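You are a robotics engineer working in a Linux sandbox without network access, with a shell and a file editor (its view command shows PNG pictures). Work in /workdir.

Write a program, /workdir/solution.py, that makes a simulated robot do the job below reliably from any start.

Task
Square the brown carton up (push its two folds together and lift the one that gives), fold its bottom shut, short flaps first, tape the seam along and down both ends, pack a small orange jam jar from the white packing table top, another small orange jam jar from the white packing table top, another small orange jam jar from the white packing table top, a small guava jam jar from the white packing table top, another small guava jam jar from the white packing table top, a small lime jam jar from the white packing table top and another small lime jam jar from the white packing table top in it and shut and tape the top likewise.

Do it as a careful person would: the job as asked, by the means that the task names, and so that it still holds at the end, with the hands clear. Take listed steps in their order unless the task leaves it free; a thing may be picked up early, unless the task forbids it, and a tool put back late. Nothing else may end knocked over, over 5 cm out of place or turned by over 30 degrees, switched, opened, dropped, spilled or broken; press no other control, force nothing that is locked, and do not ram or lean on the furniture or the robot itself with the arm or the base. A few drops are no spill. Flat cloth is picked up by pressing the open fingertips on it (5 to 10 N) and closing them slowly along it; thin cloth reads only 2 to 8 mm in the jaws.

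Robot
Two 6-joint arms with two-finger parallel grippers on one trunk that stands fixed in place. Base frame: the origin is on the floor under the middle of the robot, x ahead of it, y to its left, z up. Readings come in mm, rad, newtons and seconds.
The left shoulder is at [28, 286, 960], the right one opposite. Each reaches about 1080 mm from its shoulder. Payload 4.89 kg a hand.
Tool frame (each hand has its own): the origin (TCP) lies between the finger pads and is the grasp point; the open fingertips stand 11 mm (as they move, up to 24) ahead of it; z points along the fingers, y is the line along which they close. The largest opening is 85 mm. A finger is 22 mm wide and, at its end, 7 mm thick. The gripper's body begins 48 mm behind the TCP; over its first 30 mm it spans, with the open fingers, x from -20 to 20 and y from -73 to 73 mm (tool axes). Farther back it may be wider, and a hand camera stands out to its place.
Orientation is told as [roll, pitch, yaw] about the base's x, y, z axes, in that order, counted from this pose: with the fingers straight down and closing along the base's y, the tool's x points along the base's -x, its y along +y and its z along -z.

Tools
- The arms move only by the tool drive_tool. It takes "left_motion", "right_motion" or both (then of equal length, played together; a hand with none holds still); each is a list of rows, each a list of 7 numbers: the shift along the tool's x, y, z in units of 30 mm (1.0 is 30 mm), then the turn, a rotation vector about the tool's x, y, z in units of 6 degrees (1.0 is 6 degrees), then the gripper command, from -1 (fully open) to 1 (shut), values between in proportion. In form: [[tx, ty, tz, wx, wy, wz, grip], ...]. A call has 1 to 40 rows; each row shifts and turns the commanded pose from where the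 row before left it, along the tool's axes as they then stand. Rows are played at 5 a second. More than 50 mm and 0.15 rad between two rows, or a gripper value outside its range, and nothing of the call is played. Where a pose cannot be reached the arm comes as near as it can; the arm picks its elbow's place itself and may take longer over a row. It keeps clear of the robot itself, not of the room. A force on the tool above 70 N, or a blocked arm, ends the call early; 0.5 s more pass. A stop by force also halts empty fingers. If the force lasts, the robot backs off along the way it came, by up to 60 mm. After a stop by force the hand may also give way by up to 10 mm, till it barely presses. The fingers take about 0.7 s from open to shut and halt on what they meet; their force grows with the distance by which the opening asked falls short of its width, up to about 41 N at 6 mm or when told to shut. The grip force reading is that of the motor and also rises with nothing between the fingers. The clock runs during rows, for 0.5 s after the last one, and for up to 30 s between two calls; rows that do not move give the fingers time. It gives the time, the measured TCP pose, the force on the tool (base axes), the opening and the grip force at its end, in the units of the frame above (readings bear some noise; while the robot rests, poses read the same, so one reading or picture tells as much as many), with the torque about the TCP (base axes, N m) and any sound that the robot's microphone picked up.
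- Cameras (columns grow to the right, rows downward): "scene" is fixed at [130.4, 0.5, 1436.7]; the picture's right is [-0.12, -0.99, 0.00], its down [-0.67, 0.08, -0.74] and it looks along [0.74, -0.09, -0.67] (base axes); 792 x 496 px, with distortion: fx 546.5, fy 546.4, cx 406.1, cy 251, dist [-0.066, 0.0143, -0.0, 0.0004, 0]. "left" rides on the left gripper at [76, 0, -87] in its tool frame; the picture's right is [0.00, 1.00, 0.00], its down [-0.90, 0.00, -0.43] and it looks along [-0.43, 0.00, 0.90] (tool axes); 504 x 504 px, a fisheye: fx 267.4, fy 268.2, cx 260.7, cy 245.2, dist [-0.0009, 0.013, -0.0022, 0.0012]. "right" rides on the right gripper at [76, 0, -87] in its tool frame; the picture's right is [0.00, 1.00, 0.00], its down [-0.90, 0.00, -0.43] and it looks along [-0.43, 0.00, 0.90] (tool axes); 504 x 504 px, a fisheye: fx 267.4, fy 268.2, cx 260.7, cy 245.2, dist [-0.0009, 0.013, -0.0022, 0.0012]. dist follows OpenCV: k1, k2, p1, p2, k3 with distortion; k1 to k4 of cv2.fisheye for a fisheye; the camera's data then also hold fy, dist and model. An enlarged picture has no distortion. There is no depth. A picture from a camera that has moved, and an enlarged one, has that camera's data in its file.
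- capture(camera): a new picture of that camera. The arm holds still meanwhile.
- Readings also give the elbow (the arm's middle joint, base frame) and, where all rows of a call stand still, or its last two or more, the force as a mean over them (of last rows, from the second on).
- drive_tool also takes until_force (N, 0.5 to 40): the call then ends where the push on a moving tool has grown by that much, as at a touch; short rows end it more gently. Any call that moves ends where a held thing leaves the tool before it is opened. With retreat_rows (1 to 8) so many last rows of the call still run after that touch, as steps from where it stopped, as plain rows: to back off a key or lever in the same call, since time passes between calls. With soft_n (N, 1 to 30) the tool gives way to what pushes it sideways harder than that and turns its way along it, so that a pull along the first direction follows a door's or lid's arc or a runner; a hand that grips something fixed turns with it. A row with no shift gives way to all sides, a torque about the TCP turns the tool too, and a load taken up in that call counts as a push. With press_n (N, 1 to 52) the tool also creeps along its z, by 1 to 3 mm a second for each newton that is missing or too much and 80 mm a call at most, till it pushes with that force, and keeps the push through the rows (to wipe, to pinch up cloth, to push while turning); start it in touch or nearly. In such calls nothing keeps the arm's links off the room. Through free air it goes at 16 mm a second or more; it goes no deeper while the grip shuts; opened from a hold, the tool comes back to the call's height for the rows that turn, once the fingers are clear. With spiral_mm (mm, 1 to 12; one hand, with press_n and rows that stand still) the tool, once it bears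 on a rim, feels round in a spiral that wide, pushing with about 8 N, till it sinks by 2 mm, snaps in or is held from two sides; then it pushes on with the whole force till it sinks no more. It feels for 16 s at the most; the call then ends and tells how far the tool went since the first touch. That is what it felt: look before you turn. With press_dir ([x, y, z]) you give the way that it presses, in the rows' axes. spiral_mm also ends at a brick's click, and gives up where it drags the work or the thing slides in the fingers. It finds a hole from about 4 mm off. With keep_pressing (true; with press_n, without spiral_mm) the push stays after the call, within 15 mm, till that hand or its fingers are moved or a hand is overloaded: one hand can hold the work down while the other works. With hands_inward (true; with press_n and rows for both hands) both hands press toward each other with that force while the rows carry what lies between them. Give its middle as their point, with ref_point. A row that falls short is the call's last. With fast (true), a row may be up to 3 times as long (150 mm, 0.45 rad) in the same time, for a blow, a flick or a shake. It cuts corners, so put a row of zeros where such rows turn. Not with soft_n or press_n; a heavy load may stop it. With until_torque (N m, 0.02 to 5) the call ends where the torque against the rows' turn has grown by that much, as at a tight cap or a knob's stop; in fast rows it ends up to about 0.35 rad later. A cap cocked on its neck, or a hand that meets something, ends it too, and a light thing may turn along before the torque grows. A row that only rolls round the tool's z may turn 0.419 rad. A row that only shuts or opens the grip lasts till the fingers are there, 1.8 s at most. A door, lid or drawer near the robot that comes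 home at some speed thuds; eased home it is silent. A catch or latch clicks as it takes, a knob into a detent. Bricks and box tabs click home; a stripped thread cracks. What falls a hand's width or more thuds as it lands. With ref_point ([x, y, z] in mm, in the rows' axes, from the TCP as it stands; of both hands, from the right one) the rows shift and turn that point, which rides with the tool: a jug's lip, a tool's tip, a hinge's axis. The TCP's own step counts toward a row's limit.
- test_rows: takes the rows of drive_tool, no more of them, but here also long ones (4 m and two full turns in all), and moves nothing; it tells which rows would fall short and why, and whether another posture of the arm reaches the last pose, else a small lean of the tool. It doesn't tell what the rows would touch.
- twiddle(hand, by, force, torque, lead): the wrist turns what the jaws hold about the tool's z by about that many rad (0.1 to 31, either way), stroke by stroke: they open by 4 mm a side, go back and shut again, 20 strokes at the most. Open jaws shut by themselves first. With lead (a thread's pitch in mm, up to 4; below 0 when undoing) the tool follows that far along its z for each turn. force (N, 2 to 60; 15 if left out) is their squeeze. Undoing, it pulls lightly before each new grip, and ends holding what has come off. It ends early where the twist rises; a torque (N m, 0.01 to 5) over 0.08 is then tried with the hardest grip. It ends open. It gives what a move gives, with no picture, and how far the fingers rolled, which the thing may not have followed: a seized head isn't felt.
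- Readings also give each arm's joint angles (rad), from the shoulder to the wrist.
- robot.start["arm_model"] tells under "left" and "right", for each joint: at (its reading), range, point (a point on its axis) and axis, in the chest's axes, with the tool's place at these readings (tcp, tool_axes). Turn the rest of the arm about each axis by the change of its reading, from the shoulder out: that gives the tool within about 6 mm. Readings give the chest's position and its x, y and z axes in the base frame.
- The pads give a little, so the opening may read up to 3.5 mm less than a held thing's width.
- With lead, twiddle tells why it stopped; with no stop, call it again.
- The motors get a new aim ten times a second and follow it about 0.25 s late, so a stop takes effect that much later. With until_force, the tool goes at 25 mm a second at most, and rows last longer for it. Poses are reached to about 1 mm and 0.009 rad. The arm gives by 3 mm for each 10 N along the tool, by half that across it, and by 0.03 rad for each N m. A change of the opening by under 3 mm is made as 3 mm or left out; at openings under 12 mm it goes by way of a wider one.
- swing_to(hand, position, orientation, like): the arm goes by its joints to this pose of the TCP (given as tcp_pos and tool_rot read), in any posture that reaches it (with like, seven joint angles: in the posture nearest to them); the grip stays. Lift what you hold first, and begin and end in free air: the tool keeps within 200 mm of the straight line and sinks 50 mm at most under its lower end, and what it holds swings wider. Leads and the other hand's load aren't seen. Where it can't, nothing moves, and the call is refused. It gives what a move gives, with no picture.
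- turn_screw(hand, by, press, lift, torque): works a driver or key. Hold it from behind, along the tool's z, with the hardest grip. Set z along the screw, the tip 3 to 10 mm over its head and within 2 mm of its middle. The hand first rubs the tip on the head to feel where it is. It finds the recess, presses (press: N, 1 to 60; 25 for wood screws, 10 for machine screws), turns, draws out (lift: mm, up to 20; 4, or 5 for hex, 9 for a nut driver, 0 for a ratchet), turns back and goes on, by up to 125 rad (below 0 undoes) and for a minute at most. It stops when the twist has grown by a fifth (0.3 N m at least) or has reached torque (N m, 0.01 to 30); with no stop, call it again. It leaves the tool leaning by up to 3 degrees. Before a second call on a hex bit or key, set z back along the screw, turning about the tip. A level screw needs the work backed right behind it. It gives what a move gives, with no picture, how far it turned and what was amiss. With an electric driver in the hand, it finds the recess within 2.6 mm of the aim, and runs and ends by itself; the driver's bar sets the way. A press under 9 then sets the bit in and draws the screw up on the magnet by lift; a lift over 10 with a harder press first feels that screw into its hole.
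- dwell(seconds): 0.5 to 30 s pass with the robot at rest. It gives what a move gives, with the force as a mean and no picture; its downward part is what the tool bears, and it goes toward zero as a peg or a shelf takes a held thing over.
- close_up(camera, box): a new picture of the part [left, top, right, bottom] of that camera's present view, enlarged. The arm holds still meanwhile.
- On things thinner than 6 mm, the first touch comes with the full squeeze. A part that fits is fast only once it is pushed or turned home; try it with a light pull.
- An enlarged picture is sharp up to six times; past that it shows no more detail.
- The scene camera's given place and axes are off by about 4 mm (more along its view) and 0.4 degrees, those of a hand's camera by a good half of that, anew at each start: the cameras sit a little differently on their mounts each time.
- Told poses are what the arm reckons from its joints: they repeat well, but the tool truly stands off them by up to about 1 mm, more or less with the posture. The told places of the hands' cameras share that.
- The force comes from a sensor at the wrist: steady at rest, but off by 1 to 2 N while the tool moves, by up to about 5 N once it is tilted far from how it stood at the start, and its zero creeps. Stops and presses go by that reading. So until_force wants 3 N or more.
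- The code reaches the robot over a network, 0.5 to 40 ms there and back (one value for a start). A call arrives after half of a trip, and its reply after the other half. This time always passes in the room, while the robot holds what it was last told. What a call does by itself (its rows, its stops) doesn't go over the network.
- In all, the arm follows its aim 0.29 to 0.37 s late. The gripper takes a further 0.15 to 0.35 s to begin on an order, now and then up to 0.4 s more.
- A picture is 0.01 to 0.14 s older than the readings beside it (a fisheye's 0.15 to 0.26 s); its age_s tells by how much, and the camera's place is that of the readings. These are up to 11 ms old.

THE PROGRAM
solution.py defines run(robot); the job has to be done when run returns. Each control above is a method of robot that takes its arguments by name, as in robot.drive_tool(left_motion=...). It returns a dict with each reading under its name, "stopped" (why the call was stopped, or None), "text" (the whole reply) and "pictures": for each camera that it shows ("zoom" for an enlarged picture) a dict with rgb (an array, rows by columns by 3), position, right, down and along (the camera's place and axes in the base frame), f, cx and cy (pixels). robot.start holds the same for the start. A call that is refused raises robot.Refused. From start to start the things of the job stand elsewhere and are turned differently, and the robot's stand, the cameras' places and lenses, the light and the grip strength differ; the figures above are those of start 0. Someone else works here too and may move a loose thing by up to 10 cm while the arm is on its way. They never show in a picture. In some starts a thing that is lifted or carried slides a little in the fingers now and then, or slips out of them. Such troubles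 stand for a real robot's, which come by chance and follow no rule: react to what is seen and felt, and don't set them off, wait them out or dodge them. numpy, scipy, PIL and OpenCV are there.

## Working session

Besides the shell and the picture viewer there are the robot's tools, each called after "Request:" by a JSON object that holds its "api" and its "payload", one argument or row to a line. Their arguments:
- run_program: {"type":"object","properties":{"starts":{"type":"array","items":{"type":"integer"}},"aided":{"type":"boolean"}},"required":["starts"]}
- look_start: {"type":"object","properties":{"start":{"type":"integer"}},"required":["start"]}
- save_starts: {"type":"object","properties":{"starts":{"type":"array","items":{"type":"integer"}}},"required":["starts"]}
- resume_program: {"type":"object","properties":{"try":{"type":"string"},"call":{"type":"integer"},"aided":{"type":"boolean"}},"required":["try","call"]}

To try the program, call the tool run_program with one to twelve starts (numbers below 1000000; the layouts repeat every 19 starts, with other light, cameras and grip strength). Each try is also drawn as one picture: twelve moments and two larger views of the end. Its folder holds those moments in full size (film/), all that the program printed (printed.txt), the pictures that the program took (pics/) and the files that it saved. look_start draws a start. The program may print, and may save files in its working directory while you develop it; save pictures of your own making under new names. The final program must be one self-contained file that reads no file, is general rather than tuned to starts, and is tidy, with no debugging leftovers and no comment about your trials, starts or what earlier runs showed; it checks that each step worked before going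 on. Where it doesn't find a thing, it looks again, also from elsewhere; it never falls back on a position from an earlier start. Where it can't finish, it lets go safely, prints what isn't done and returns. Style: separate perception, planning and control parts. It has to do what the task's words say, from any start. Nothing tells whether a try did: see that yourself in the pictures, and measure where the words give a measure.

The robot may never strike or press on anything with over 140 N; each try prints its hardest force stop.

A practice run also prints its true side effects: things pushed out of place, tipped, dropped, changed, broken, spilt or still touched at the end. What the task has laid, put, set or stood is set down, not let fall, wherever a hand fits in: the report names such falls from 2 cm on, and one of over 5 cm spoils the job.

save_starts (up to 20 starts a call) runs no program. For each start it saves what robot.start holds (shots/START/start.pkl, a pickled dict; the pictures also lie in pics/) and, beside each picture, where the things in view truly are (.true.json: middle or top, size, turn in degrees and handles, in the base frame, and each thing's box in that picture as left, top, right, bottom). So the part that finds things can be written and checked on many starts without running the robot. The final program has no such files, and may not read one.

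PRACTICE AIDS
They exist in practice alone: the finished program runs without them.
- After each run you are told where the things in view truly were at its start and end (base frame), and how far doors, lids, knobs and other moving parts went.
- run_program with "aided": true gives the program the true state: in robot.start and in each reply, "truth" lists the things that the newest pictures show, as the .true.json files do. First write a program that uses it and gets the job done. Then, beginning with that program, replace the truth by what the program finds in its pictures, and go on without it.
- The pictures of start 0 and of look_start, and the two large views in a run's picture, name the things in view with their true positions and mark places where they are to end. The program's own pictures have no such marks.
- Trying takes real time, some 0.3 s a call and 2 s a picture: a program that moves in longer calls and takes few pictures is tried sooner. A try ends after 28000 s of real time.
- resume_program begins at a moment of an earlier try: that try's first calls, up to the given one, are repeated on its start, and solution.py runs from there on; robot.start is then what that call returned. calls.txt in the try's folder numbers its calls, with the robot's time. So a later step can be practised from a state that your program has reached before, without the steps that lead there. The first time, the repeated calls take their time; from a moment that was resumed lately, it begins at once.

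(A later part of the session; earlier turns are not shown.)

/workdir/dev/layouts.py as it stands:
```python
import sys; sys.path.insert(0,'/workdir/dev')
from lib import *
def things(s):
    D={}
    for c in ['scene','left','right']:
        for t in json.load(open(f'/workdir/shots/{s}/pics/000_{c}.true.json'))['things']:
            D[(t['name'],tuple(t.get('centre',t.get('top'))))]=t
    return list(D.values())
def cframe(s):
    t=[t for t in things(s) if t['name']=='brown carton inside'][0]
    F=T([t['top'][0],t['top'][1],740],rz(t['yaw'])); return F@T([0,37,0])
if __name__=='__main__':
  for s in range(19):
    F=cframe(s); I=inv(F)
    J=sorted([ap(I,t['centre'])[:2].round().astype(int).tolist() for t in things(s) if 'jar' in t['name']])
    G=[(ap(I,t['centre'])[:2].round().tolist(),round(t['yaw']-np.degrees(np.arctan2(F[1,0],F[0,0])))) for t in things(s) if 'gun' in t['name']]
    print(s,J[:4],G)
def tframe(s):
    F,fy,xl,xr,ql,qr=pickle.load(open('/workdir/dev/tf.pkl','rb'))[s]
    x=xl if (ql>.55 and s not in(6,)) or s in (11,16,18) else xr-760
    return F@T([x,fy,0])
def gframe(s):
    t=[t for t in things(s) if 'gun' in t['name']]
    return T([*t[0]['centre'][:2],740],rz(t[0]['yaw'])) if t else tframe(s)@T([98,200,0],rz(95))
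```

```bash
cd /workdir && cat src/p5a_views.py src/p5b_find.py src/p5c_scene.py
```

```text
# ----------------------------------------------------------------------------
# Perception: pictures, and fitting a model's edges to them
# ----------------------------------------------------------------------------

HIDDEN, WHITE, BROWN, ORANGE, RED, GREEN, PLAIN = range(7)


def tints(rgb):
    """Red over green and green over blue, as logarithms: they hardly change with the brightness."""
    return -np.diff(np.log(rgb + 4.0), axis=-1)


def white_tint(picture):
    """The tint that white things have in this camera."""
    rgb = cv2.blur(picture['rgb'], (3, 3))[::3, ::3].reshape(-1, 3)
    rgb = rgb[rgb.max(1) < 250]
    bright = tints(rgb[rgb.min(1) > np.percentile(rgb.min(1), 70)])
    white = np.median(bright[np.argsort(np.linalg.norm(bright, axis=1))[:len(bright) // 20]], 0)
    for _ in range(4):
        white = np.median(bright[np.linalg.norm(bright - white, axis=1) < 0.07], 0)
    return white


class View:
    """One picture and its camera; points are given in the work frame."""

    def __init__(self, picture, frame, white=(0, 0)):
        axes = np.c_[picture['right'], picture['down'], picture['along']]
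        self.pose = inv(frame) @ pose(picture['position'], axes)
        self.focal, self.centre = vec(picture['f'], picture.get('fy', picture['f'])), vec(picture['cx'], picture['cy'])
        self.fisheye, self.dist = picture.get('model') == 'fisheye', picture.get('dist', np.zeros(5))
        self.rgb = cv2.GaussianBlur(picture['rgb'].astype(np.float32), (0, 0), 0.7)
        self.tint = tints(self.rgb) - white
        depth, hue = np.linalg.norm(self.tint, axis=-1), np.degrees(np.arctan2(self.tint[..., 1], self.tint[..., 0]))
        self.kinds = np.select([self.rgb.max(-1) < 35,
                                (depth < 0.12) & (self.rgb.min(-1) > 65),
                                (depth > 0.3) & (hue > 110) & (hue < 175),
                                (depth > 0.35) & (hue > -20) & (hue < 19),
                                (self.tint[..., 0] > 0.33) & (hue > 19) & (hue < 75),
                                (depth > 0.14) & (hue > 25) & (hue < 80)], [PLAIN, WHITE, GREEN, RED, ORANGE, BROWN], PLAIN)
        if self.fisheye:
            rows, columns = np.indices(self.kinds.shape)
            self.kinds[np.hypot(columns - self.centre[0], rows - self.centre[1]) > 1.08 * self.focal[0]] = HIDDEN

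    @property
    def place(self):
        return self.pose[:3, 3]

    def project(self, points):
        p, k = apply(inv(self.pose), points), self.dist
        radius = np.hypot(p[..., 0], p[..., 1]) + 1e-9
        angle = np.arctan2(radius, p[..., 2])
        if self.fisheye:
            bent = angle * np.polyval([k[3], k[2], k[1], k[0], 1], angle ** 2)
        else:
            bent = np.tan(np.minimum(angle, 1.0))
            bent = bent * np.polyval([k[4], k[1], k[0], 1], bent ** 2)
        return self.centre + self.focal * p[..., :2] * (bent / radius)[..., None]

    def rays(self, pixels):
        flat = (np.asarray(pixels, float) - self.centre) / self.focal
        bent = np.linalg.norm(flat, axis=-1, keepdims=True) + 1e-9
        angles = np.linspace(0, 1.5 if self.fisheye else 1.0, 600)
        table = self.project(apply(self.pose, np.c_[np.sin(angles), 0 * angles, np.cos(angles)]))
        angle = np.interp(bent, (table[:, 0] - self.centre[0]) / self.focal[0], angles)
        return np.concatenate([flat / bent * np.sin(angle), np.cos(angle)], -1) @ self.pose[:3, :3].T

    def kind(self, pixels):
        """The kind of colour at these pixels."""
        column, row = np.moveaxis(np.rint(pixels).astype(int), -1, 0)
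        inside = (column >= 0) & (row >= 0) & (column < self.kinds.shape[1]) & (row < self.kinds.shape[0])
        return np.where(inside, self.kinds[row * inside, column * inside], HIDDEN)

    def colours(self, pixels):
        flat = np.float32(pixels).reshape(len(pixels), -1, 2)
        return cv2.remap(self.rgb, flat, None, cv2.INTER_LINEAR).reshape(*pixels.shape[:-1], 3)

    def hide(self, ends, radii):
        """Leave out what these capsules cover."""
        rays = self.rays(np.stack(np.indices(self.kinds.shape)[::-1], -1)[2::4, 2::4])
        covered = np.zeros(rays.shape[:2], bool)
        for (a, b), radius in zip(ends, radii):
            covered |= segment_gap(self.place, self.place + 2000 * rays, a, b) < radius
        self.kinds[cv2.resize(np.uint8(covered), self.kinds.shape[::-1], interpolation=cv2.INTER_NEAREST) > 0] = HIDDEN


def grid(*axes):
    return np.array(list(itertools.product(*[np.atleast_1d(a) for a in axes])), float)


def placed(x):
    return pose((x[0], x[1], 0), rz(x[2]))


def numbers(place):
    return vec(place[0, 3], place[1, 3], heading(place))


def colour_score(views, probes, places):
    """How well the colours suit a thing at each place (x, y, angle); a probe is points and a mark for each kind."""
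    c, s, total = cos(places[:, 2:]), sin(places[:, 2:]), 0
    for points, marks in probes:
        x, y, z = points.T
        moved = np.stack([places[:, :1] + c * x - s * y, places[:, 1:2] + s * x + c * y, z + 0 * c], -1)
        table = np.array([marks.get(kind, 0.0) for kind in range(PLAIN + 1)])
        total = total + np.mean([table[view.kind(view.project(moved))].mean(1) for view in views], 0)
    return total


def search_place(views, probes, centre, spread, count=2500):
    """The place round centre that suits the colours best: a random search that closes in on its best finds."""
    chance, spread = np.random.default_rng(0), vec(*spread)
    places = centre + spread * chance.uniform(-1, 1, (count, 3))
    for scale in (0.15, 0.08, 0.04, 0.02, 0):
        off = (np.abs(places - centre) / spread).max(1)
        best = places[np.argsort(0.02 * off + (off > 1.2) - colour_score(views, probes, places))[:40]]
        places = np.vstack([best, np.repeat(best, 15, 0) + scale * spread * chance.normal(size=(600, 3))])
    return best[0]


def line(a, b, step=10.0, margin=4.0):
    """A straight edge as short pieces, each a pair of points."""
    a, b = np.asarray(a, float), np.asarray(b, float)
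    length = np.linalg.norm(b - a)
    at = np.linspace(margin, length - margin, max(2, int(round(length / step))))[:, None, None] + [[-0.5], [0.5]]
    return a + at * (b - a) / length


def circle(centre, radius, count=36):
    angles = np.linspace(0, 360, count, endpoint=False)[:, None] + [-1, 1]
    return vec(*centre) + radius * np.stack([cos(angles), sin(angles), 0 * angles], -1)


def box_edges(half, step=16.0):
    """The edges of a box round the origin, but for very short ones."""
    corners = grid(*[(-h, h) for h in half])
    return np.concatenate([line(a, b, step) for a, b in itertools.combinations(corners, 2)
                           if (a != b).sum() == 1 and np.linalg.norm(a - b) > step])


def covered(boxes, eye, points):
    """Whether the rays from eye through these points meet any of the boxes, each a frame and half sizes."""
    met = np.zeros(points.shape[:-1], bool)
    for frame, half in boxes:
        start = apply(inv(frame), eye)
        way = apply(inv(frame), points) - start + 1e-9
        low, high = (-np.array(half) - start) / way, (np.array(half) - start) / way
        met |= np.minimum(low, high).max(-1).clip(0) < np.maximum(low, high).min(-1)
    return met


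def on_outline(boxes, pieces, eye):
    """Which pieces of the boxes' edges lie on their common outline, seen from eye."""
    middle = pieces.mean(1)
    aside = unit(np.cross(middle - eye, pieces[:, 1] - pieces[:, 0]) + 1e-9)
    far, near, next_, beyond = covered(boxes, eye, middle + vec(-6, -0.7, 0.7, 6)[:, None, None] * aside)
    return (near & ~next_ & ~beyond) | (next_ & ~near & ~far)


def find_edges(view, pieces, reach):
    """The strongest colour step across each piece, within reach pixels: its place, normal and strength."""
    ends = view.project(pieces)
    middle, along = ends.mean(1), unit(ends[:, 1] - ends[:, 0] + 1e-9)
    normal = along[:, ::-1] * (1, -1)
    offsets = np.arange(-reach - 1, reach + 1.01, 0.5)
    across = middle[:, None] + offsets[:, None] * normal[:, None]
    colours = np.log(view.colours(across[:, :, None] + np.arange(-2, 3)[:, None] * along[:, None, None]).mean(2) + 12)
    step = colours[:, 4:] - colours[:, :-4]
    grey = step.mean(-1)
    strength = np.hypot(grey, 2 * np.linalg.norm(step - grey[..., None], axis=-1))
    peaks = np.where((strength[:, 1:-1] >= strength[:, 2:]) & (strength[:, 1:-1] >= strength[:, :-2]), strength[:, 1:-1], 0)
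    best = 1 + np.argmax(np.sqrt(peaks) * np.exp(-0.5 * (offsets[3:-3] / reach) ** 2), 1)
    low, peak, high = (strength[np.arange(len(best)), best + k] for k in (-1, 0, 1))
    found = offsets[best + 2] + np.clip(0.25 * (low - high) / np.minimum(low - 2 * peak + high, -1e-6), -0.25, 0.25)
    in_view = (view.kind(across[:, ::2]) != HIDDEN).all(1)
    return middle + found[:, None] * normal, normal, np.where(in_view, peak * peaks.any(1), -1)


def fit_edges(views, model, start, spread, reaches):
    """Fit a model's numbers, known to about spread, so that its edges lie on those of the pictures.

    model(x) gives the pieces of its edges; model(x, eye) tells which of them show from there.
    Returns the numbers and, for each picture and piece, 1 if it was found, 0 if not and nan if it is not in view."""
    x, start = np.array(start, float), np.array(start, float)
    for reach in reaches:
        pieces, sights = model(x), []
        for view in views:
            pixels, normal, strength = find_edges(view, pieces, reach)
            shown = model(x, view.place) & (strength >= 0)
            sights.append((view, shown, pixels, normal, shown * np.clip((strength - 0.03) / 0.1, 0, 1)))

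        def misses(x):
            middles = model(x).mean(1)
            return np.array([((view.project(middles) - pixels) * normal).sum(1) for view, _, pixels, normal, _ in sights])

        weight = np.array([s[4] for s in sights])
        for scale in (reach / 2, reach / 4, reach / 6):
            miss = misses(x)
            slope = np.stack([(misses(x + 0.01 * d) - miss).ravel() * 100 for d in np.diag(spread)], 1)
            w = (weight / (1 + (miss / max(scale, 0.6)) ** 2) ** 2).ravel()
            x -= spread * np.linalg.solve(slope.T * w @ slope + np.eye(len(x)), slope.T * w @ miss.ravel() + (x - start) / spread)
    return x, np.where([s[1] for s in sights], (np.abs(misses(x)) < 1.5) & (weight > 0.1), np.nan)


def share(found, least=10):
    """The share of the pieces in view that were found; 0 if there are too few to tell."""
    return float(np.nansum(found) / max(np.isfinite(found).sum(), 2 * least))


# ----------------------------------------------------------------------------
# Perception: finding each thing
# ----------------------------------------------------------------------------

def search_table(views):
    """Roughly the table's frame in that of the views: x along the front edge from its left end, z up from the top."""
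    length, depth = TABLE_SIZE
    points = grid(np.arange(-length / 2 - 100, length / 2 + 101, 40), np.arange(-depth / 2 - 260, 100, 40), 0)
    inset = np.minimum(length / 2 - np.abs(points[:, 0]), points[:, 1] + depth / 2)
    probes = [(points[(inset > 0) & (inset < 130)], {WHITE: 1, RED: 1, GREEN: 1, BROWN: 0.2}), (points[inset < 0], {WHITE: -3})]
    return placed(search_place(views, probes, vec(750, 100, -65), (300, 400, 50), 12000)) @ shift(-length / 2, -depth / 2)


def fit_table(views, loose):
    """The table's frame near that of the views, whose height is known to about loose; and how sure that is."""
    length, depth = TABLE_SIZE
    edges = [((0, 0, 0), (length, 0, 0)), ((length, 0, 0), (length, depth / 2, 0)), ((0, 0.8 * depth, 0), (0, 0, 0))]
    pieces = np.concatenate([line(a, b, 15) for a, b in edges])
    outward = np.cross(pieces[:, 1] - pieces[:, 0], UP)

    def model(x, eye=None):
        frame = shift(z=x[3]) @ placed(x)
        if eye is None:
            return apply(frame, np.concatenate([pieces, pieces - TABLE_BOARD * UP]))
        outside = ((apply(inv(frame), eye) - pieces[:, 0]) * outward).sum(1) > 0
        return np.r_[~outside, outside]

    fits = [fit_edges(views, model, vec(0, v, 0, 0), vec(30, 30, 4, loose), (24, 12, 6, 4)) for v in (0, -30, 30)]
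    x, found = max(fits, key=lambda f: share(f[1]))
    return shift(z=x[3]) @ placed(x), share(found, 30)


def find_leaflet(views):
    """The frame of the leaflet's foot, from its two rows of drawings."""
    def face(across, up):
        points = grid(across, up)
        return points[:, :1] * (1, 0, 0) + points[:, 1:] * LEAFLET_SLOPE

    columns = vec(-150, -50, 50, 150)
    drawn = face((columns[:, None] + (-32, 0, 32)).ravel(), (58, 88, 192, 226))
    blank = np.vstack([face(np.linspace(-190, 190, 12), (12, 26, 126)), face((-203, -100, 0, 100, 203), (45, 72, 100, 200, 230))])
    probes = [(drawn, {BROWN: 1, ORANGE: 1, WHITE: -1}), (blank, {WHITE: 0.7, BROWN: -1, ORANGE: -1})]
    x = search_place(views, probes, vec(TABLE_SIZE[0] / 2 + 20, 370, 0), (130, 90, 15), 5000)
    return placed(x), colour_score(views, probes, x[None])[0]


def fit_carton(views, guess, loose):
    """The carton near the guess, with its corner and upper flaps known to about loose; and how sure that is."""
    edges = [box_edges(half) for _, half in guess.panels()]

    def carton(x):
        return guess.but(place=placed(x), corner=x[3], upper=tuple(x[4:]))

    def model(x, eye=None):
        boxes = carton(x).panels()
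        pieces = np.concatenate([apply(frame, e) for (frame, _), e in zip(boxes, edges)])
        return pieces if eye is None else on_outline(boxes, pieces, eye)

    x, found = fit_edges(views, model, np.r_[numbers(guess.place), guess.corner, guess.upper],
                         np.r_[10, 10, 4, loose], (14, 8, 4, 2.5))
    return carton(x), share(found)


def find_carton(views, guess, loose, reach=(130, 130, 35)):
    """As fit_carton; if the carton is not where it was expected, it is searched within reach of there."""
    best = fit_carton(views, guess, loose)
    if best[1] < 0.75:
        home = guess.but(place=np.eye(4)).panels()
        points = np.vstack([apply(frame, grid(0, (-0.9, 0, 0.9), (-0.85, 0.85)) * half) for frame, half in home])
        x = search_place(views, [(points, {BROWN: 0.3, ORANGE: 0.1, WHITE: -1})], numbers(guess.place), reach)
        best = max(best, fit_carton(views, guess.but(place=placed(x)), loose), key=lambda f: f[1])
    return best


GUN_ROLL = np.concatenate([circle((36.3, 9.4, 52.5), 52.5, 48), circle((36.3, 9.4, 50.7), 36.7, 48),
                           circle((36.3, 9.4, 55.8), 13.8, 16)])
GUN_HANDLE = shift(-87.5, -17.8, 29), (65.0, 10.3, 15.0)


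def find_gun(views, guess, reach):
    """The gun as it lies on the table, from its red hub, its roll and its handle."""
    probes = [(circle((36.3, 9.4, 52), 26, 12)[:, 0], {RED: 1, WHITE: -1, BROWN: -1}),
              (circle((36.3, 9.4, 52), 45, 12)[:, 0], {ORANGE: 0.5, BROWN: 0.3, WHITE: -1, RED: -1}),
              (grid(np.linspace(-145, -30, 8), (-23, -13), 40), {RED: 1, WHITE: -0.5, BROWN: -0.5})]
    pieces = np.concatenate([GUN_ROLL, apply(GUN_HANDLE[0], box_edges(GUN_HANDLE[1], 5))])

    def model(x, eye=None):
        if eye is None:
            return apply(placed(x), pieces)
        handle = on_outline([GUN_HANDLE], pieces[len(GUN_ROLL):], apply(inv(placed(x)), eye))
        return np.r_[np.ones(len(GUN_ROLL), bool), handle]

    x, found = fit_edges(views, model, search_place(views, probes, numbers(guess), reach, 5000), vec(8, 8, 4), (10, 5, 2.5))
    return placed(x), share(found, 25)


def find_gun_in_hand(view, tool, grip):
    """The grip on the gun, which may have slipped, from the roll before the hand's camera; and how sure that is."""
    def slipped(x):
        return pose(grip[:3, 3] + x[3:], Rotation.from_rotvec(np.radians(x[:3])).as_matrix()) @ shift(*-grip[:3, 3])

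    def model(x, eye=None):
        return apply(tool @ inv(grip) @ slipped(x), GUN_ROLL) if eye is None else np.ones(len(GUN_ROLL), bool)

    best = grip, 0.0
    for droop, slide in itertools.product((0, 4, 8, -4, 12, 17), (0, 7, -7)):
        x, found = fit_edges([view], model, vec(0, droop, 0, slide, 0, 0), vec(1, 5, 1, 4, 1.5, 1.5), (10, 5, 3, 1.5))
        best = max(best, (inv(slipped(x)) @ grip, share(found, 25)), key=lambda f: f[1])
        if best[1] > 0.85:
            break
    return best


LID_COLOURS = {'orange': ORANGE, 'guava': RED, 'lime': GREEN}
LID_RADIUS, LID_HEIGHT = 21.0, 10.0


def fit_lid(views, place):
    """The place of a standing jar, from the outline of its lid; and how sure that is."""
    ring = circle((0, 0, 0), LID_RADIUS, 32)
    pieces = np.concatenate([ring + JAR_HEIGHT * UP, ring + (JAR_HEIGHT - LID_HEIGHT) * UP])

    def model(x, eye=None):
        if eye is None:
            return pieces + (*x, place[2])
        facing = ((eye - (*x, 0) - ring[:, 0]) * ring[:, 0]).sum(1) > 0
        return np.r_[~facing, facing]

    x, found = fit_edges(views, model, place[:2], vec(5, 5), (8, 4, 2))
    return vec(*x, place[2]), share(found, 7)


def find_jars(views, low, high, boxes, floor=0.0, step=3.0):
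    """The kinds and places of the jars that stand on this floor between low and high, and how sure each is.

    What lies in line with one of the boxes is left out."""
    xs, ys = (np.arange(a - LID_RADIUS, b + LID_RADIUS, step) for a, b in zip(low, high))
    points = grid(xs, ys, floor + JAR_HEIGHT).reshape(len(xs), len(ys), 3)
    kinds = np.array([np.where(covered(boxes, view.place, points), HIDDEN, view.kind(view.project(points))) for view in views])
    disc = np.float32(np.linalg.norm(grid(*[np.arange(-6, 7) * step] * 2), axis=1) < LID_RADIUS - 3).reshape(13, 13)

    def summed(mask):
        return cv2.filter2D(np.float32(mask.sum(0)), -1, disc / disc.sum(), borderType=cv2.BORDER_CONSTANT)

    seen, jars = np.maximum(summed(kinds != HIDDEN), 0.9), []
    scores = np.array([summed(kinds == colour) / seen for colour in LID_COLOURS.values()])
    while scores.max() > 0.62:
        kind, i, j = np.unravel_index(scores.argmax(), scores.shape)
        jars.append((list(LID_COLOURS)[kind], *fit_lid(views, points[i, j] - JAR_HEIGHT * UP)))
        scores *= np.linalg.norm(points[..., :2] - jars[-1][1][:2], axis=-1) > 1.75 * LID_RADIUS
        scores[:, i, j] = 0
    return jars


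# ----------------------------------------------------------------------------
# Perception: what is known of the things on the table
# ----------------------------------------------------------------------------

class Scene:
    """Takes pictures, keeps the things' places, and with them the room's obstacles."""

    SURE = 0.5

    def __init__(self, hands, room):
        self.hands, self.room = hands, room
        self.whites = {camera: white_tint(picture) for camera, picture in hands.robot.start['pictures'].items()}
        self.leaflet = self.gun = self.carton = None
        self.jars = []

    def view(self, camera, picture=None):
        """A camera's picture, new unless it is given, with the arms left out."""
        picture = picture or self.hands.call('capture', camera=camera)['pictures'][camera]
        view = View(picture, self.hands.frame, self.whites[camera])
        for h, arm in self.room.arms.items():
            ends, radii = arm.capsules(arm.joints([self.hands.pose(h)])[0], self.hands.gap(h))
            parts = [8, 11, 12] if h == camera else slice(None)
            view.hide(ends[0, parts], radii[parts] + (4 if h == camera else 8))
        return view

    def reframe(self, frame, views=()):
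        """Make frame, given in the present work frame, the work frame."""
        self.hands.frame = self.hands.frame @ frame
        self.room.place_robot(self.hands.chest())
        for view in views:
            view.pose = inv(frame) @ view.pose

    def update(self, **things):
        self.__dict__.update(things)
        self.room.solids = {'table': table_solids(), 'around': surroundings(), 'leaflet': leaflet_solids(self.leaflet),
                            'carton': self.carton.solids(), 'gun': [] if self.gun is None else gun_solids(self.gun),
                            'jars': jar_solids([place for _, place in self.jars])}

    def survey(self, views, loose):
        """Find everything afresh, with the table's height known to about loose; returns what is still in doubt."""
        frame, table = fit_table(views, loose)
        self.reframe(frame, views)
        leaflet, drawn = find_leaflet(views)
        close = [view for view in views if view.fisheye]
        carton, flat = find_carton(close, Carton(pose((300, 180, 0)), None, 2), (1.5, 1, 1, 1, 1), (170, 130, 45))
        gun, red = find_gun(close, pose((150, 200, 0), rz(90)), (150, 150, 90))
        self.update(leaflet=leaflet, carton=carton, gun=gun, jars=[])
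        self.see_jars(views)
        doubts = [name for name, sure in dict(table=table, leaflet=drawn, carton=flat, gun=red).items() if sure < self.SURE]
        return doubts + ['jars'] * (len(self.jars) < len(JAR_ORDER))

    def see_carton(self, views, expected, loose):
        """Find the carton, which should be about as expected; tells whether it was found."""
        carton, sure = find_carton(views, expected, loose)
        self.update(carton=carton if sure >= self.SURE else expected)
        return sure >= self.SURE

    def see_gun(self, views):
        gun, sure = find_gun(views, self.gun, (130, 130, 60))
        if sure >= self.SURE:
            self.update(gun=gun)
        return sure >= self.SURE

    def screens(self):
        """Boxes round the things whose colours are like a lid's."""
        slope = pose(R=rx(np.degrees(np.arctan2(LEAFLET_SLOPE[2], LEAFLET_SLOPE[1]))))
        gun = [] if self.gun is None else [(self.gun @ shift(0, 0, 29), (158, 66, 30))]
        return [(self.leaflet @ slope @ shift(y=160), (205, 130, 1)), *gun,
                *[(frame, vec(*half) + 5) for frame, half in self.carton.panels()]]

    def see_jars(self, views):
        """Note the jars that show in these views, and forget those in whose place the table shows; returns the former."""
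        found = find_jars(views, (200, 20), (TABLE_SIZE[0] - 15, 450), self.screens())
        close = [view for view in views if view.fisheye]
        seen = [(kind, fit_lid(close, place)[0]) for kind, place, sure in found if sure >= self.SURE]

        def stays(place):
            lid = circle(place + JAR_HEIGHT * UP, LID_RADIUS / 2, 8)[:, 0]
            gone = any((view.kind(view.project(lid)) == WHITE).mean() > 0.6 for view in close)
            return not gone and all(np.linalg.norm(place - other) > 1.5 * LID_RADIUS for _, other in seen)

        self.update(jars=seen + [jar for jar in self.jars if stays(jar[1])])
        return seen
```

```bash
cd /workdir && cat src/p6_control.py src/p6b_mover.py dev/devkit.py dev/final.py lg mz
```

```text
# ----------------------------------------------------------------------------
# Control: rows for the two arms
# ----------------------------------------------------------------------------

class Stopped(Trouble):
    """A motion ended before its last row."""


class Hands:
    """Drives both arms; poses are given in the work frame."""

    RATE, LONGEST, WIDEST, MOST_ROWS = 5.0, 48.0, 0.145, 40

    def __init__(self, robot):
        self.robot, self.reply, self.frame = robot, robot.start, np.eye(4)
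        self.command = {h: self.measured(h) for h in HANDS}
        self.opening = dict.fromkeys(HANDS, 85.0)
        self.heard = ''

    def measured(self, hand):
        turned = Rotation.from_euler('xyz', self.reply[hand + '_tool_rot']).as_matrix()
        return pose(self.reply[hand + '_tcp_pos'], turned @ DOWN)

    def pose(self, hand):
        return inv(self.frame) @ self.measured(hand)

    def aim(self, hand):
        return inv(self.frame) @ self.command[hand]

    def force(self, hand):
        return self.frame[:3, :3].T @ self.reply[hand + '_contact_force']

    def gap(self, hand):
        return self.reply[hand + '_finger_gap']

    def chest(self):
        return inv(self.frame) @ pose(self.reply['chest position'], np.transpose(self.reply['chest axes']))

    def call(self, control, **arguments):
        reply = getattr(self.robot, control)(**arguments)
        if 'left_tcp_pos' in reply:
            self.reply = reply
        self.heard += ' '.join(line for line in reply['text'].splitlines() if line.startswith('heard'))
        return reply

    def settle(self, hands):
        """In free air a hand stands where it was sent; if not, the account of its aim is set right."""
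        for h in hands:
            if np.linalg.norm((self.measured(h) - self.command[h]) * (100, 100, 100, 1)) > 2.5:
                self.command[h] = self.measured(h)

    def grip(self, gaps, rows=1):
        self.opening.update(gaps)
        self.call('drive_tool', **{h + '_motion': [self.row(h, np.eye(4))] * rows for h in gaps})

    def row(self, hand, step):
        grip = float(np.clip(1 - 2 * self.opening[hand] / 85, -1, 1))
        return [*map(float, step[:3, 3] / 30), *map(float, np.degrees(rotvec(step[:3, :3])) / 6), grip]

    def length(self, a, b, speed, spin):
        """How many rows the step from pose a to pose b takes."""
        return max(np.linalg.norm(a[:3, 3] - b[:3, 3]) / min(speed / self.RATE, self.LONGEST),
                   np.linalg.norm(rotvec(a[:3, :3].T @ b[:3, :3])) / min(np.radians(spin) / self.RATE, self.WIDEST))

    def move(self, paths, speed=150.0, spin=40.0, rest=0, **options):
        """Go through the waypoints, all hands in step; tells whether a touch that was asked for ended it."""
        paths = {h: np.reshape(p, (-1, 4, 4)) for h, p in paths.items()}
        rows = {h: [self.aim(h)] for h in paths}
        for i in range(max(map(len, paths.values()))):
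            steps = {h: (rows[h][-1], p[min(i, len(p) - 1)]) for h, p in paths.items()}
            count = max(1, int(np.ceil(max(self.length(a, b, speed, spin) for a, b in steps.values()) - 1e-6)))
            for h, (a, b) in steps.items():
                rows[h] += [blend(a, b, (j + 1) / count) for j in range(count)]
        return self.drive({h: r + [r[-1]] * rest for h, r in rows.items()}, **options)

    def follow(self, paths, speed=240.0, spin=42.0):
        """Run along finely sampled paths in as few rows as the pace allows."""
        count = len(next(iter(paths.values())))
        at = np.cumsum([0] + [1e-6 + max(self.length(p[i], p[i + 1], speed, spin) for p in paths.values())
                              for i in range(count - 1)])
        marks = np.interp(np.linspace(0, at[-1], int(at[-1] / 0.97) + 2)[1:], at, np.arange(count))
        index = np.minimum(marks.astype(int), count - 2)
        self.move({h: [blend(p[i], p[i + 1], m - i) for i, m in zip(index, marks)] for h, p in paths.items()}, speed, spin, 2)

    def drive(self, poses, **options):
        count = len(next(iter(poses.values()))) - 1
        for first in range(0, count, self.MOST_ROWS):
            last = min(first + self.MOST_ROWS, count)
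            rows = {h + '_motion': [self.row(h, inv(p[i]) @ p[i + 1]) for i in range(first, last)] for h, p in poses.items()}
            reply = self.call('drive_tool', **rows, **options)
            if reply['stopped'] or 'out of reach' in reply['text']:
                self.command = {h: self.measured(h) for h in HANDS}
                if 'until_force' in options and 'as was asked' in (reply['stopped'] or ''):
                    for h, p in poses.items():
                        self.command[h] = self.frame @ self.nearest(p[first:last + 1], self.pose(h))
                    return True
                raise Stopped(reply['stopped'] or 'a pose was out of reach')
            self.command.update({h: self.frame @ p[last] for h, p in poses.items()})
        return False

    @staticmethod
    def nearest(poses, reached):
        """The pose on a path that lies nearest to the one reached."""
        line = [blend(a, b, s) for a, b in zip(poses, poses[1:]) for s in np.linspace(0, 1, 11)]
        return min(line, key=lambda M: np.linalg.norm((M - reached) * (60, 60, 60, 1)))

    def play(self, plan, *names):
        """Play a plan's strokes of these names, or all after its start."""
        touched = False
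        for name, paths, pace in plan.strokes[1:]:
            if name in names or not names:
                touched = self.move(paths, **pace)
        return touched


# ----------------------------------------------------------------------------
# Control: moving through free air
# ----------------------------------------------------------------------------

class Mover:
    """Chooses among a step's variants and brings the hands to their start."""

    LEAST = -8.0

    def __init__(self, hands, room):
        self.hands, self.room, self.held = hands, room, {}

    def joints(self, hand, at=None):
        return self.room.arms[hand].joints([self.hands.aim(hand) if at is None else at])[0][0]

    def others(self):
        return {h: (self.joints(h), self.hands.gap(h)) for h in HANDS}

    def choose(self, plans, what, busy=False):
        """The best variant; a hand that has no part in it makes way, unless it is busy."""
        plans = list(plans)
        plan, margin = self.room.best(plans, others=self.others())
        if margin < self.room.AMPLE and not busy and len(plan.gaps) == 1:
            alone, free = self.room.best(plans)
            if free > margin + 1:
                self.make_way(OTHER[next(iter(alone.gaps))], alone)
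                plan, margin = self.room.best(plans, others=self.others())
        if margin < self.LEAST:
            raise Trouble(f'there is no room to {what}')
        return plan

    def make_way(self, hand, plan=None):
        """Park a hand high up on its own side, clear of a plan of the other one."""
        arm = self.room.arms[hand]
        stands = [vec(a, 0.0, 1.7, 1.7, 1.57, self.joints(hand)[5] / 2) for a in (0.2, -0.1, -0.4, -0.7)]
        if plan is not None:
            stands.sort(key=lambda q: -min(self.room.margin(plan, others={hand: (q, 85)}), 40))
        self.travel({hand: arm.chain(np.array(stands))[0][0]})

    def travel(self, poses, gaps=None):
        """Go to these poses through free air, and set the openings on the way."""
        gaps = gaps or {}
        widest = {h: max(self.hands.gap(h), gaps.get(h, 0)) for h in HANDS}
        start, goal = {h: self.joints(h) for h in poses}, {h: self.joints(h, M) for h, M in poses.items()}
        path = self.room.route(start, goal, widest, self.held, self.others())
        if path is None:
            raise Trouble('there is no free way for the arms')
        self.hands.opening.update(gaps)
        self.hands.follow({h: [*self.room.arms[h].chain(q[:-1])[0], poses[h]] for h, q in path.items()})
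        self.hands.settle(poses)

    def begin(self, plan):
        self.travel(plan.start, {h: gap for h, gap in plan.gaps.items() if h not in self.held})
        return plan

    def look(self, targets):
        """Bring these hands to where their cameras see these points."""
        poses, others = {}, {h: state for h, state in self.others().items() if h not in targets}
        for h, target in targets.items():
            plans = look_plans(h, target, self.room.arms[h].place, self.hands.aim(h))
            for plan in plans:
                plan.held = self.held
            plan, margin = self.room.best(plans, others=others)
            if margin > 0:
                poses[h] = plan.start[h]
                others = {**others, h: (self.joints(h, poses[h]), 85)}
        if poses:
            self.travel(poses)
"""dev helpers on top of the final parts (exec'd after them)"""
import sys,os,pickle,glob,json,builtins
sys.path.insert(0,'/workdir/dev')
import layouts as LY, lib as LIB
np.set_printoptions(precision=1,suppress=True,linewidth=200)
log=LIB.print
def truth_room(s):
    F=LY.tframe(s); I=inv(F); room=Room(I@shift(0,0,960)); T=LY.things(s)
    L=[t for t in T if t['name']=='carton leaflet']
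    c=apply(I,L[0]['centre']) if L else vec(430,450,0)
    jars={}
    for t in T:
        if 'jar' in t['name']: jars[tuple(t['centre'])]=(t['name'].split()[1],apply(I,t['centre'])*(1,1,0))
    jars=list(jars.values()); gun=I@LY.gframe(s); flat=I@LY.cframe(s)
    room.solids=dict(table=table_solids(),around=surroundings(),leaflet=leaflet_solids(shift(c[0],c[1]-96)),gun=gun_solids(gun),jars=jar_solids([p for _,p in jars]))
    return F,room,gun,flat,jars
def why(room,plan,place=None,others=None):
    """which check binds"""
    out={}; J={}
    for h,P in plan.frames.items():
        q,b=room.arms[h].joints(P if place is None else place@P); J[h]=q; out[h[0]+' reach']=-b.max()-5
        e,r=room.arms[h].capsules(q,plan.gaps[h],plan.held.get(h,())); A=room.arms[h]
        out[h[0]+' self']=A.own_margin(q,e,r).min()
        lim=np.minimum(q-A.LIMITS[:,0],A.LIMITS[:,1]-q).min(0); out[h[0]+f' lim{lim.argmin()+1}']=250*(lim.min()-.04)-.01; out[h[0]+' q5']=250*(q[:,4].min()-.25)-.01
        if np.abs(np.diff(q,axis=0)).max(initial=0)>2: out[h[0]+' jump']=-500
        S=room.solids
        for n in S:
            room.solids={n:S[n]}; out[h[0]+' '+n]=room.margins({h:q},plan.gaps,plan.held,plan.touch).min()+.01
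        room.solids=S
    if len(J)==2:
        S=room.solids; room.solids={}; out['pair']=room.margins(J,plan.gaps,plan.held).min()+.02; room.solids=S
    k=min(out,key=out.get); return f'{k} {out[k]:.0f}'
class Dev(Hands):
    def __init__(s,robot,n=0):
        Hands.__init__(s,robot); s.n=n; s.truth=robot.start.get('truth'); s.tag=''; s.hist={}; s.mem={}
    def call(s,c,**k):
        r=Hands.call(s,c,**k); s.n+=1
        if 'truth' in r: s.truth=r['truth']
        return r
    def say(s):
        r=s.reply
        log(f"[{s.n}] t={r['time']:.0f} {s.tag}",*[f"{h[0].upper()} p{s.pose(h)[:3,3]} f{s.force(h)} g{s.gap(h):.1f}" for h in HANDS],*[LIB.short(l) for l in r['text'].split('\n') if not l.startswith(('time','chest','left_','right_','left joints','right joints'))]); s.tag=''
        s.hist[s.n]=(dict(s.command),dict(s.opening),s.frame,dict(s.mem)); pickle.dump(s.hist,open('state2.pkl','wb'))
    def drive(s,*a,**k):
        try: return Hands.drive(s,*a,**k)
        finally: s.say()
    def grip(s,*a,**k): Hands.grip(s,*a,**k); s.tag='grip'; s.say()
    def play(s,plan,*names):
        t=False
        for name,paths,pace in plan.strokes[1:]:
            if name in names or not names: s.tag=name; t=s.move(paths,**pace)
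        return t
    def resume(s,run,n):
        H=pickle.load(open(glob.glob(f'/workdir/runs/{run:03d}_*')[0]+'/state2.pkl','rb')); s.hist={k:v for k,v in H.items() if k<=n}
        c,o,s.frame,m=s.hist[max(s.hist)]; s.command,s.opening,s.mem=dict(c),dict(o),dict(m); s.n=n
    def zoom(s,start,p,rad):
        c=pickle.load(open(f'/workdir/shots/{start}/start.pkl','rb'))['pictures']['scene']; pb=apply(s.frame,p); uv=LIB.project(c,pb); k=rad*c['f']/np.linalg.norm(pb-c['position']); kx=k*1.6
        s.call('close_up',camera='scene',box=[int(max(0,uv[0]-kx)),int(max(0,uv[1]-k)),int(min(792,uv[0]+kx)),int(min(496,uv[1]+k))]); s.angles()
    F=property(lambda s:s.frame); body=LIB.Rig.body; angles=LIB.Rig.angles; show=LIB.Rig.show
    def thing(s,name): return [t for t in s.truth if t['name']==name]
    def place(s):
        t=s.thing('brown carton')[0]; c=apply(inv(s.frame),t['centre']); return c,t['yaw']-heading(s.frame),t['tilt']
    def end(s): s.call('close_up',camera='left',box=[240,470,270,500])
def draw(view,pieces,ok=None,scale=2,crop=None,gain=1.2,im=None):
    if im is None: im=cv2.resize(np.clip(view.rgb*gain,0,255).astype(np.uint8),None,fx=scale,fy=scale,interpolation=cv2.INTER_CUBIC)
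    uv=(view.project(pieces.mean(1))+.5)*scale-.5
    for i,p in enumerate(uv):
        if ok is not None and np.isnan(ok[i]): continue
        cv2.circle(im,tuple(np.round(p*16).astype(int).clip(-99999,99999).tolist()),22,(0,255,255) if ok is None else (0,255,0) if ok[i] else (255,0,255),-1,cv2.LINE_AA,4)
    if crop: im=im[crop[1]*scale:crop[3]*scale,crop[0]*scale:crop[2]*scale]
    return im
def sheet(ims,cols,out='/workdir/view/m.png',width=None):
    from PIL import Image
    if width: ims=[cv2.resize(i,(width,int(i.shape[0]*width/i.shape[1])),interpolation=cv2.INTER_AREA) for i in ims]
    h=max(i.shape[0] for i in ims); w=max(i.shape[1] for i in ims); rows=-(-len(ims)//cols); M=np.zeros((rows*h,cols*w,3),np.uint8)
    for k,i in enumerate(ims): M[k//cols*h:k//cols*h+i.shape[0],k%cols*w:k%cols*w+i.shape[1]]=i
    Image.fromarray(M).save(out)
ROLL=np.concatenate([circle((35.6,9.3,52),52.5,48),circle((35.6,9.3,55.7),13.7,16)])
class InHand:
    def __init__(s,g,grip):
        s.g=g; s.grip=grip; s.off=np.zeros(3); s.x=np.zeros(4)
        v=s.view(); s.off,ok=fit_edges([v],lambda x,eye=None:ROLL+x if eye is None else np.ones(len(ROLL),bool),s.off,vec(4,4,4),(12,6,3,1.5)); log('   roll offset',s.off,np.nanmean(ok))
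    def view(s):
        p=s.g.call('capture',camera='left')['pictures']['left']; return View(p,s.g.measured('left')@inv(s.grip))
    def slip(s,x): c=vec(s.grip[0,3],0,29); return pose(c+x[1:],ry(x[0]))@pose(-c)
    def __call__(s,tag=''):
        v=s.view(); best=None
        for a in (0,4,-4,8):
            x,ok=fit_edges([v],lambda x,eye=None:apply(s.slip(x),ROLL)+s.off if eye is None else np.ones(len(ROLL),bool),vec(a,0,0,0),vec(5,1,1,1),(10,5,3,1.5))
            if best is None or np.nanmean(ok)>best[0]: best=(np.nanmean(ok),x)
        log('   slip',tag,best[1],round(best[0],2),'torque',np.round(100*(s.g.measured('left')@inv(s.grip))[:3,:3].T@s.g.reply['left_ft_torque'])); return inv(s.slip(best[1]))@s.grip

# ---- full-job development: logs errors against the truth, saves views and step states
import time as _time
class DevScene(Scene):
    def view(s,camera,picture=None):
        v=Scene.view(s,camera,picture); g=s.hands
        for t in g.truth or []: s.T[t['name'] if 'jar' not in t['name'] else (t['name'],tuple(t['centre']))]=t
        p=picture or g.last['pictures'][camera]; k=len(glob.glob('v_*.npz'))+s.first
        v.id=k; np.savez_compressed(f'v_{k:03d}.npz',meta=np.array(dict(cam=camera,call=g.n,frame=g.frame,white=s.whites[camera],p={a:b for a,b in p.items() if a!='rgb'},truth=g.truth,carton=s.carton and dataclasses.asdict(s.carton),gun=s.gun,jars=s.jars,leaflet=s.leaflet,tools={h:g.pose(h) for h in HANDS}),object),rgb=p['rgb'],hidden=v.kinds==HIDDEN)
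        return v
    def see_carton(s,views,expected,loose):
        c,sure=find_carton(views,expected,loose); s.update(carton=c if sure>=s.SURE else expected)
        pickle.dump((dataclasses.asdict(expected),loose,[v.id for v in views],s.T),open(f'c_{views[-1].id:03d}.pkl','wb'))
        log(f'   carton v{views[-1].id} q{sure:.2f}',numbers(c.place),'moved',numbers(inv(expected.place)@c.place),f'c{c.corner:.1f}',vec(*c.upper),'|',carton_error(c,s.T,s.hands.frame)); s.T={}
        return sure>=s.SURE
    def survey(s,views,loose):
        d=Scene.survey(s,views,loose); I=inv(s.hands.frame)
        log('   survey',d,'frame',s.hands.frame[:3,3],f'{heading(s.hands.frame):.1f}','leaflet',numbers(s.leaflet),'flat',numbers(s.carton.place),carton_error(s.carton,s.T,s.hands.frame),'gun',s.gun_error())
        return d
    def gun_error(s):
        t=s.T.get('red tape gun'); return t and numbers(inv(pose(t['centre'],rz(t['yaw'])))@s.hands.frame@s.gun)
    def see_gun(s,views):
        r=Scene.see_gun(s,views); log('   gun',r,numbers(s.gun),'err',s.gun_error()); return r
    def see_jars(s,views):
        n=len(s.jars); old=[p for _,p in s.jars]; seen=Scene.see_jars(s,views); J=[(t['name'].split()[1],apply(inv(s.hands.frame),t['centre'])) for t in s.hands.truth or [] if 'jar' in t['name']]+[(t['name'].split()[1],apply(inv(s.hands.frame),t['centre'])) for k,t in s.T.items() if type(k)==tuple]
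        e=[min([np.linalg.norm((p-q)[:2]) for kk,q in J if kk==k],default=-1) for k,p in seen]
        if len(s.jars)!=n or max(e,default=0)>4 or len(views)==1 and s.verbose: log(f'   jars v{views[-1].id} {n}->{len(s.jars)} seen',' '.join(f'{k[0]}{x:.0f}' for (k,_),x in zip(seen,e)))
        return seen
def carton_error(c,T,frame):
    W={k:apply(inv(c.middle),apply(inv(frame),T[n]['centre'])) for k,n in dict(f='brown carton',b='brown carton back wall',l='brown carton left wall',r='brown carton right wall').items() if n in T}
    M=[apply(inv(c.middle),f[:3,3]) for f,_ in c.panels()[::3]]; E=[min((m-w for m in M),key=np.linalg.norm) for w in W.values()]
    A=' '.join(f"{''.join(w[0] for w in n.split()[2:])}={t['now']:.0f}" for n,t in sorted((n,t) for n,t in T.items() if 'now' in t) if min(abs(t['now']),abs(t['now']-90))>1.5)
    return f'err {np.mean(E,0) if E else None} max {max(map(np.linalg.norm,E),default=0):.1f} {A}'
class DevHands(Dev):
    quiet=True
    def call(s,c,**k): s.last=Dev.call(s,c,**k); return s.last
    def say(s):
        r=s.reply; extra=[LIB.short(l) for l in r['text'].split('\n') if not l.startswith(('time','chest','left_','right_'))]
        line=f"[{s.n}] t={r['time']:.0f} {s.tag} "+' '.join(f"{h[0].upper()} p{s.pose(h)[:3,3]} f{s.force(h)} g{s.gap(h):.1f}" for h in HANDS)+' '+' '.join(extra); s.tag=''
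        log(line)
class DevJob(Job):
    def __init__(s,robot,resume=None):
        Job.__init__(s,DevHands(robot)); s.done=0; s.states={}; s.holder=None
        s.scene.__class__=DevScene; s.scene.T={}; s.scene.first=0; s.scene.verbose=True
        choose=s.mover.choose
        def logged(plans,what,busy=False):
            p=choose(plans,what,busy); log('   plan',what,why(s.room,p)); return p
        s.mover.choose=logged
        if resume:
            H=pickle.load(open(glob.glob(f'/workdir/runs/{resume[0]:03d}_*')[0]+'/steps.pkl','rb')); s.states={k:v for k,v in H.items() if k<=resume[1]}; st=H[resume[1]]; g=s.hands
            g.n=resume[1]; g.command,g.opening,g.frame=st['hands']; s.room.place_robot(g.chest()); s.scene.whites=st['whites']; s.done=st['done']; s.scene.first=st['first']
            s.scene.update(**{**st['things'],'carton':Carton(**st['things']['carton'])}); s.__dict__.update(st.get('more',{}))
            if st['holder']: s.holder=Plan({'right':50}); s.holder.strokes=st['holder']
    def save(s):
        g,c=s.hands,s.scene
        s.states[g.n]=dict(hands=(dict(g.command),dict(g.opening),g.frame),whites=c.whites,done=s.done,first=c.first+len(glob.glob('v_*.npz')),holder=s.holder and s.holder.strokes,things=dict(leaflet=c.leaflet,gun=c.gun,jars=list(c.jars),carton=dataclasses.asdict(c.carton)))
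        pickle.dump(s.states,open('steps.pkl','wb'))
    def go(s,until=99):
        import traceback
        try:
            for name,step in s.steps()[s.done:until]:
                log(f'== {s.done} {name} @call {s.hands.n} t={s.hands.reply["time"]:.0f}'); step(); s.done+=1; s.save()
            log(f'== END {s.done} @call {s.hands.n}')
        except Trouble as e: log('TROUBLE',e,traceback.format_exc().split('\n')[-8:-3:2]); s.scene.view('scene')
        except Exception: log('CRASH',traceback.format_exc()[-900:])
        s.hands.end()
def load_view(run,k,frame=None):
    Z=np.load(glob.glob(f'/workdir/runs/{run:03d}_*')[0]+f'/v_{k:03d}.npz',allow_pickle=True); m=Z['meta'].item()
    v=View({**m['p'],'rgb':Z['rgb']},m['frame'] if frame is None else frame,m['white']); v.kinds[Z['hidden']]=HIDDEN; v.meta=m; v.id=k; return v
import glob
for _f in sorted(glob.glob('/workdir/src/p*.py'))+['/workdir/dev/devkit.py']: exec(compile(open(_f).read(),_f,'exec'))
#!/bin/bash
d=$(ls -d /workdir/runs/* | tail -${2:-1} | head -1); echo $d; cut -c1-${W:-230} $d/log.txt | tail -${1:-60}
#!/bin/bash
# mz cols width [indices of zoom pictures of the last run, python slice]
d=$(ls -d /workdir/runs/* | tail -1)
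python3 - "$d" "$1" "$2" "${3:-:-1}" <<'P'
import sys,glob,subprocess
d,c,w,sl=sys.argv[1:]
F=sorted(f for f in glob.glob(d+'/pics/*.png') if not f.split('/')[-1].startswith('000'))
F=[F[i] for i in eval(sl)] if sl[0]=='[' else eval('F['+sl+']')
subprocess.run(['python3','/workdir/mont.py','/workdir/view/m.png',c,w]+F); print([f.split('/')[-1] for f in F])
P
```

```bash
cd /workdir && grep -n "def short" -A12 dev/lib.py; grep -n "def print" -A8 dev/lib.py; W=330 ./lg 14; cat solution.py; head -c 1500 runs/042*/calls.txt
```

```text
32:def short(t):
33-    t=t or ''
34-    t=t.replace("; the commanded pose now lies on the row's line, as far along as the tool got",'').replace('the force on the tool changed by as much as was asked','TOUCH').replace(' (1 is at the shoulder)','').replace('out of reach, approached as far as the arm can','OOR')
35-    return t[:170]
36-class Rig:
37-    def __init__(s,robot,grip=None):
38-        s.robot=robot; s.r=robot.start; s.n=0; s.F=np.eye(4); s.verbose=True
39-        s.g={h:(grip_of(s.r[h+'_finger_gap']) if s.r[h+'_finger_force']<3 else 1.) for h in H}
40-        if grip: s.g.update(grip)
41-        s.truth=s.r.get('truth'); s.cmd={h:s.base_pose(h) for h in H}; s.hist={}; s.mem={}
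42-    def keep(s):
43-        s.hist[s.n]=({h:s.cmd[h].copy() for h in H},dict(s.g),s.F.copy(),dict(s.mem))
44-        pickle.dump(s.hist,open('state.pkl','wb'))
26:def print(*a,**k):
27-    import builtins
28-    if os.path.exists('.link'):
29-        if _log[0] is None: _log[0]=open('log.txt','w')
30-        builtins.print(*a,file=_log[0],flush=True)
31-    else: builtins.print(*a,**k)
32-def short(t):
33-    t=t or ''
34-    t=t.replace("; the commanded pose now lies on the row's line, as far along as the tool got",'').replace('the force on the tool changed by as much as was asked','TOUCH').replace(' (1 is at the shoulder)','').replace('out of reach, approached as far as the arm can','OOR')
/workdir/runs/042_start12
== 2 stand the carton bottom up @call 36 t=66
[37] t=70  L p[310.2 183.3 320.3] f[-0.1  0.5 -1.9] g30.1 R p[ 546.1 -156.9  353.2] f[-0.6  0.1 -0.2] g30.4 right joints allow a turn about the tool's z of: [2.618, -3.491]
   plan stand the carton l self 31
[38] t=74  L p[329.4 -40.  137.9] f[-0.3  1.1  1.7] g49.9 R p[ 546.5 -157.   352.9] f[-0.9  0.4  0.5] g30.4 left joints allow a turn about the tool's z of: [1.92, -4.189]
[41] t=77 reach L p[310.1  -2.4  58.2] f[0.2 1.1 1.8] g49.9 R p[ 546.4 -157.2  353. ] f[-0.4  0.1  0.1] g30.4 left joints allow a turn about the tool's z of: [1.745, -4.189]
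[42] t=79 grip L p[310.1  -2.6  58.3] f[0.2 0.9 1.8] g3.5 R p[ 546.5 -157.3  353. ] f[-1.   0.3  0.1] g30.4 left joints allow a turn about the tool's z of: [1.745, -4.189]
[43] t=83 turn L p[382.5  38.3 216.7] f[-0.5  0.9 -3.8] g3.5 R p[ 546.5 -157.3  353. ] f[-1.   0.4  0.3] g30.4 left joints allow a turn about the tool's z of: [2.967, -2.967]
[44] t=84 set L p[382.6  38.1 211.8] f[-0.3  0.8 10.2] g3.5 R p[ 546.3 -157.4  353.1] f[-0.4  0.4  0.1] g30.4 left joints allow a turn about the tool's z of: [2.967, -2.967]
[45] t=87 grip L p[382.6  38.1 211.9] f[-0.1  1.1 -2.2] g40.0 R p[ 546.5 -157.3  353. ] f[-0.6 -0.   0.6] g30.4 left joints allow a turn about the tool's z of: [2.967, -2.967]
[46] t=88 leave L p[313.2  24.2 244.1] f[-0.4  0.8 -3.7] g40.0 R p[ 546.4 -157.4  352.9] f[-0.6  0.3  0.3] g30.4 left joints allow a turn about the tool's z of: [2.967, -2.967]
[47] t=91  L p[280.3 144.3 371.1] f[ 0.4 -0.1 -1.9] g40.0 R p[432.   22.4 332.8] f[-0.8  0.6  0.8] g30.1 left joints allow a turn about the tool's z of: [2.443, -3.491] right joints allow a turn about the tool's z of: [2.094, -3.84]
   carton v18 q0.82 [349.3 139.8 101.1] moved [-0.5 -9.4 -3.9] c90.2 [ 2.5  3.   1.7 -0.1] | err [-0.  -1.5  0.1] max 2.9 
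   jars v18 9->9 seen g5 g3 l5 o5
== END 3 @call 49
import sys; sys.path.insert(0,'/workdir/dev')
from final import *
def run(robot): DevJob(robot).go(3)
1 5.3 s drive_tool
2 5.3 s capture
3 5.4 s capture
4 9.7 s drive_tool
5 11.2 s drive_tool
6 13.3 s drive_tool
7 14.9 s drive_tool
8 23.9 s drive_tool
9 23.9 s capture
10 24.0 s capture
11 24.2 s capture
12 25.6 s drive_tool
13 27.0 s drive_tool
14 28.4 s drive_tool
15 29.7 s drive_tool
16 31.8 s drive_tool
17 31.8 s capture
18 32.0 s capture
19 34.8 s drive_tool
20 34.9 s capture
21 35.0 s capture
22 35.1 s capture
23 36.5 s drive_tool
24 37.6 s drive_tool
25 38.6 s drive_tool
26 40.6 s drive_tool
27 42.2 s drive_tool
28 44.1 s drive_tool
29 48.5 s drive_tool
30 55.0 s drive_tool
31 59.8 s drive_tool
32 61.4 s drive_tool
33 62.7 s drive_tool
34 66.3 s drive_tool
35 66.3 s capture
36 66.5 s capture
37 69.7 s drive_tool
38 74.5 s drive_tool
39 74.5 s capture
40 74.6 s capture
41 76.7 s drive_tool
42 78.7 s drive_tool
43 83.1 s drive_tool
44 84.3 s drive_tool
45 86.8 s drive_tool
46 88.0 s drive_tool
47 90.9 s drive_tool
48 90.9 s capture
49 91.0 s capture
50 91.5 s close_up
```

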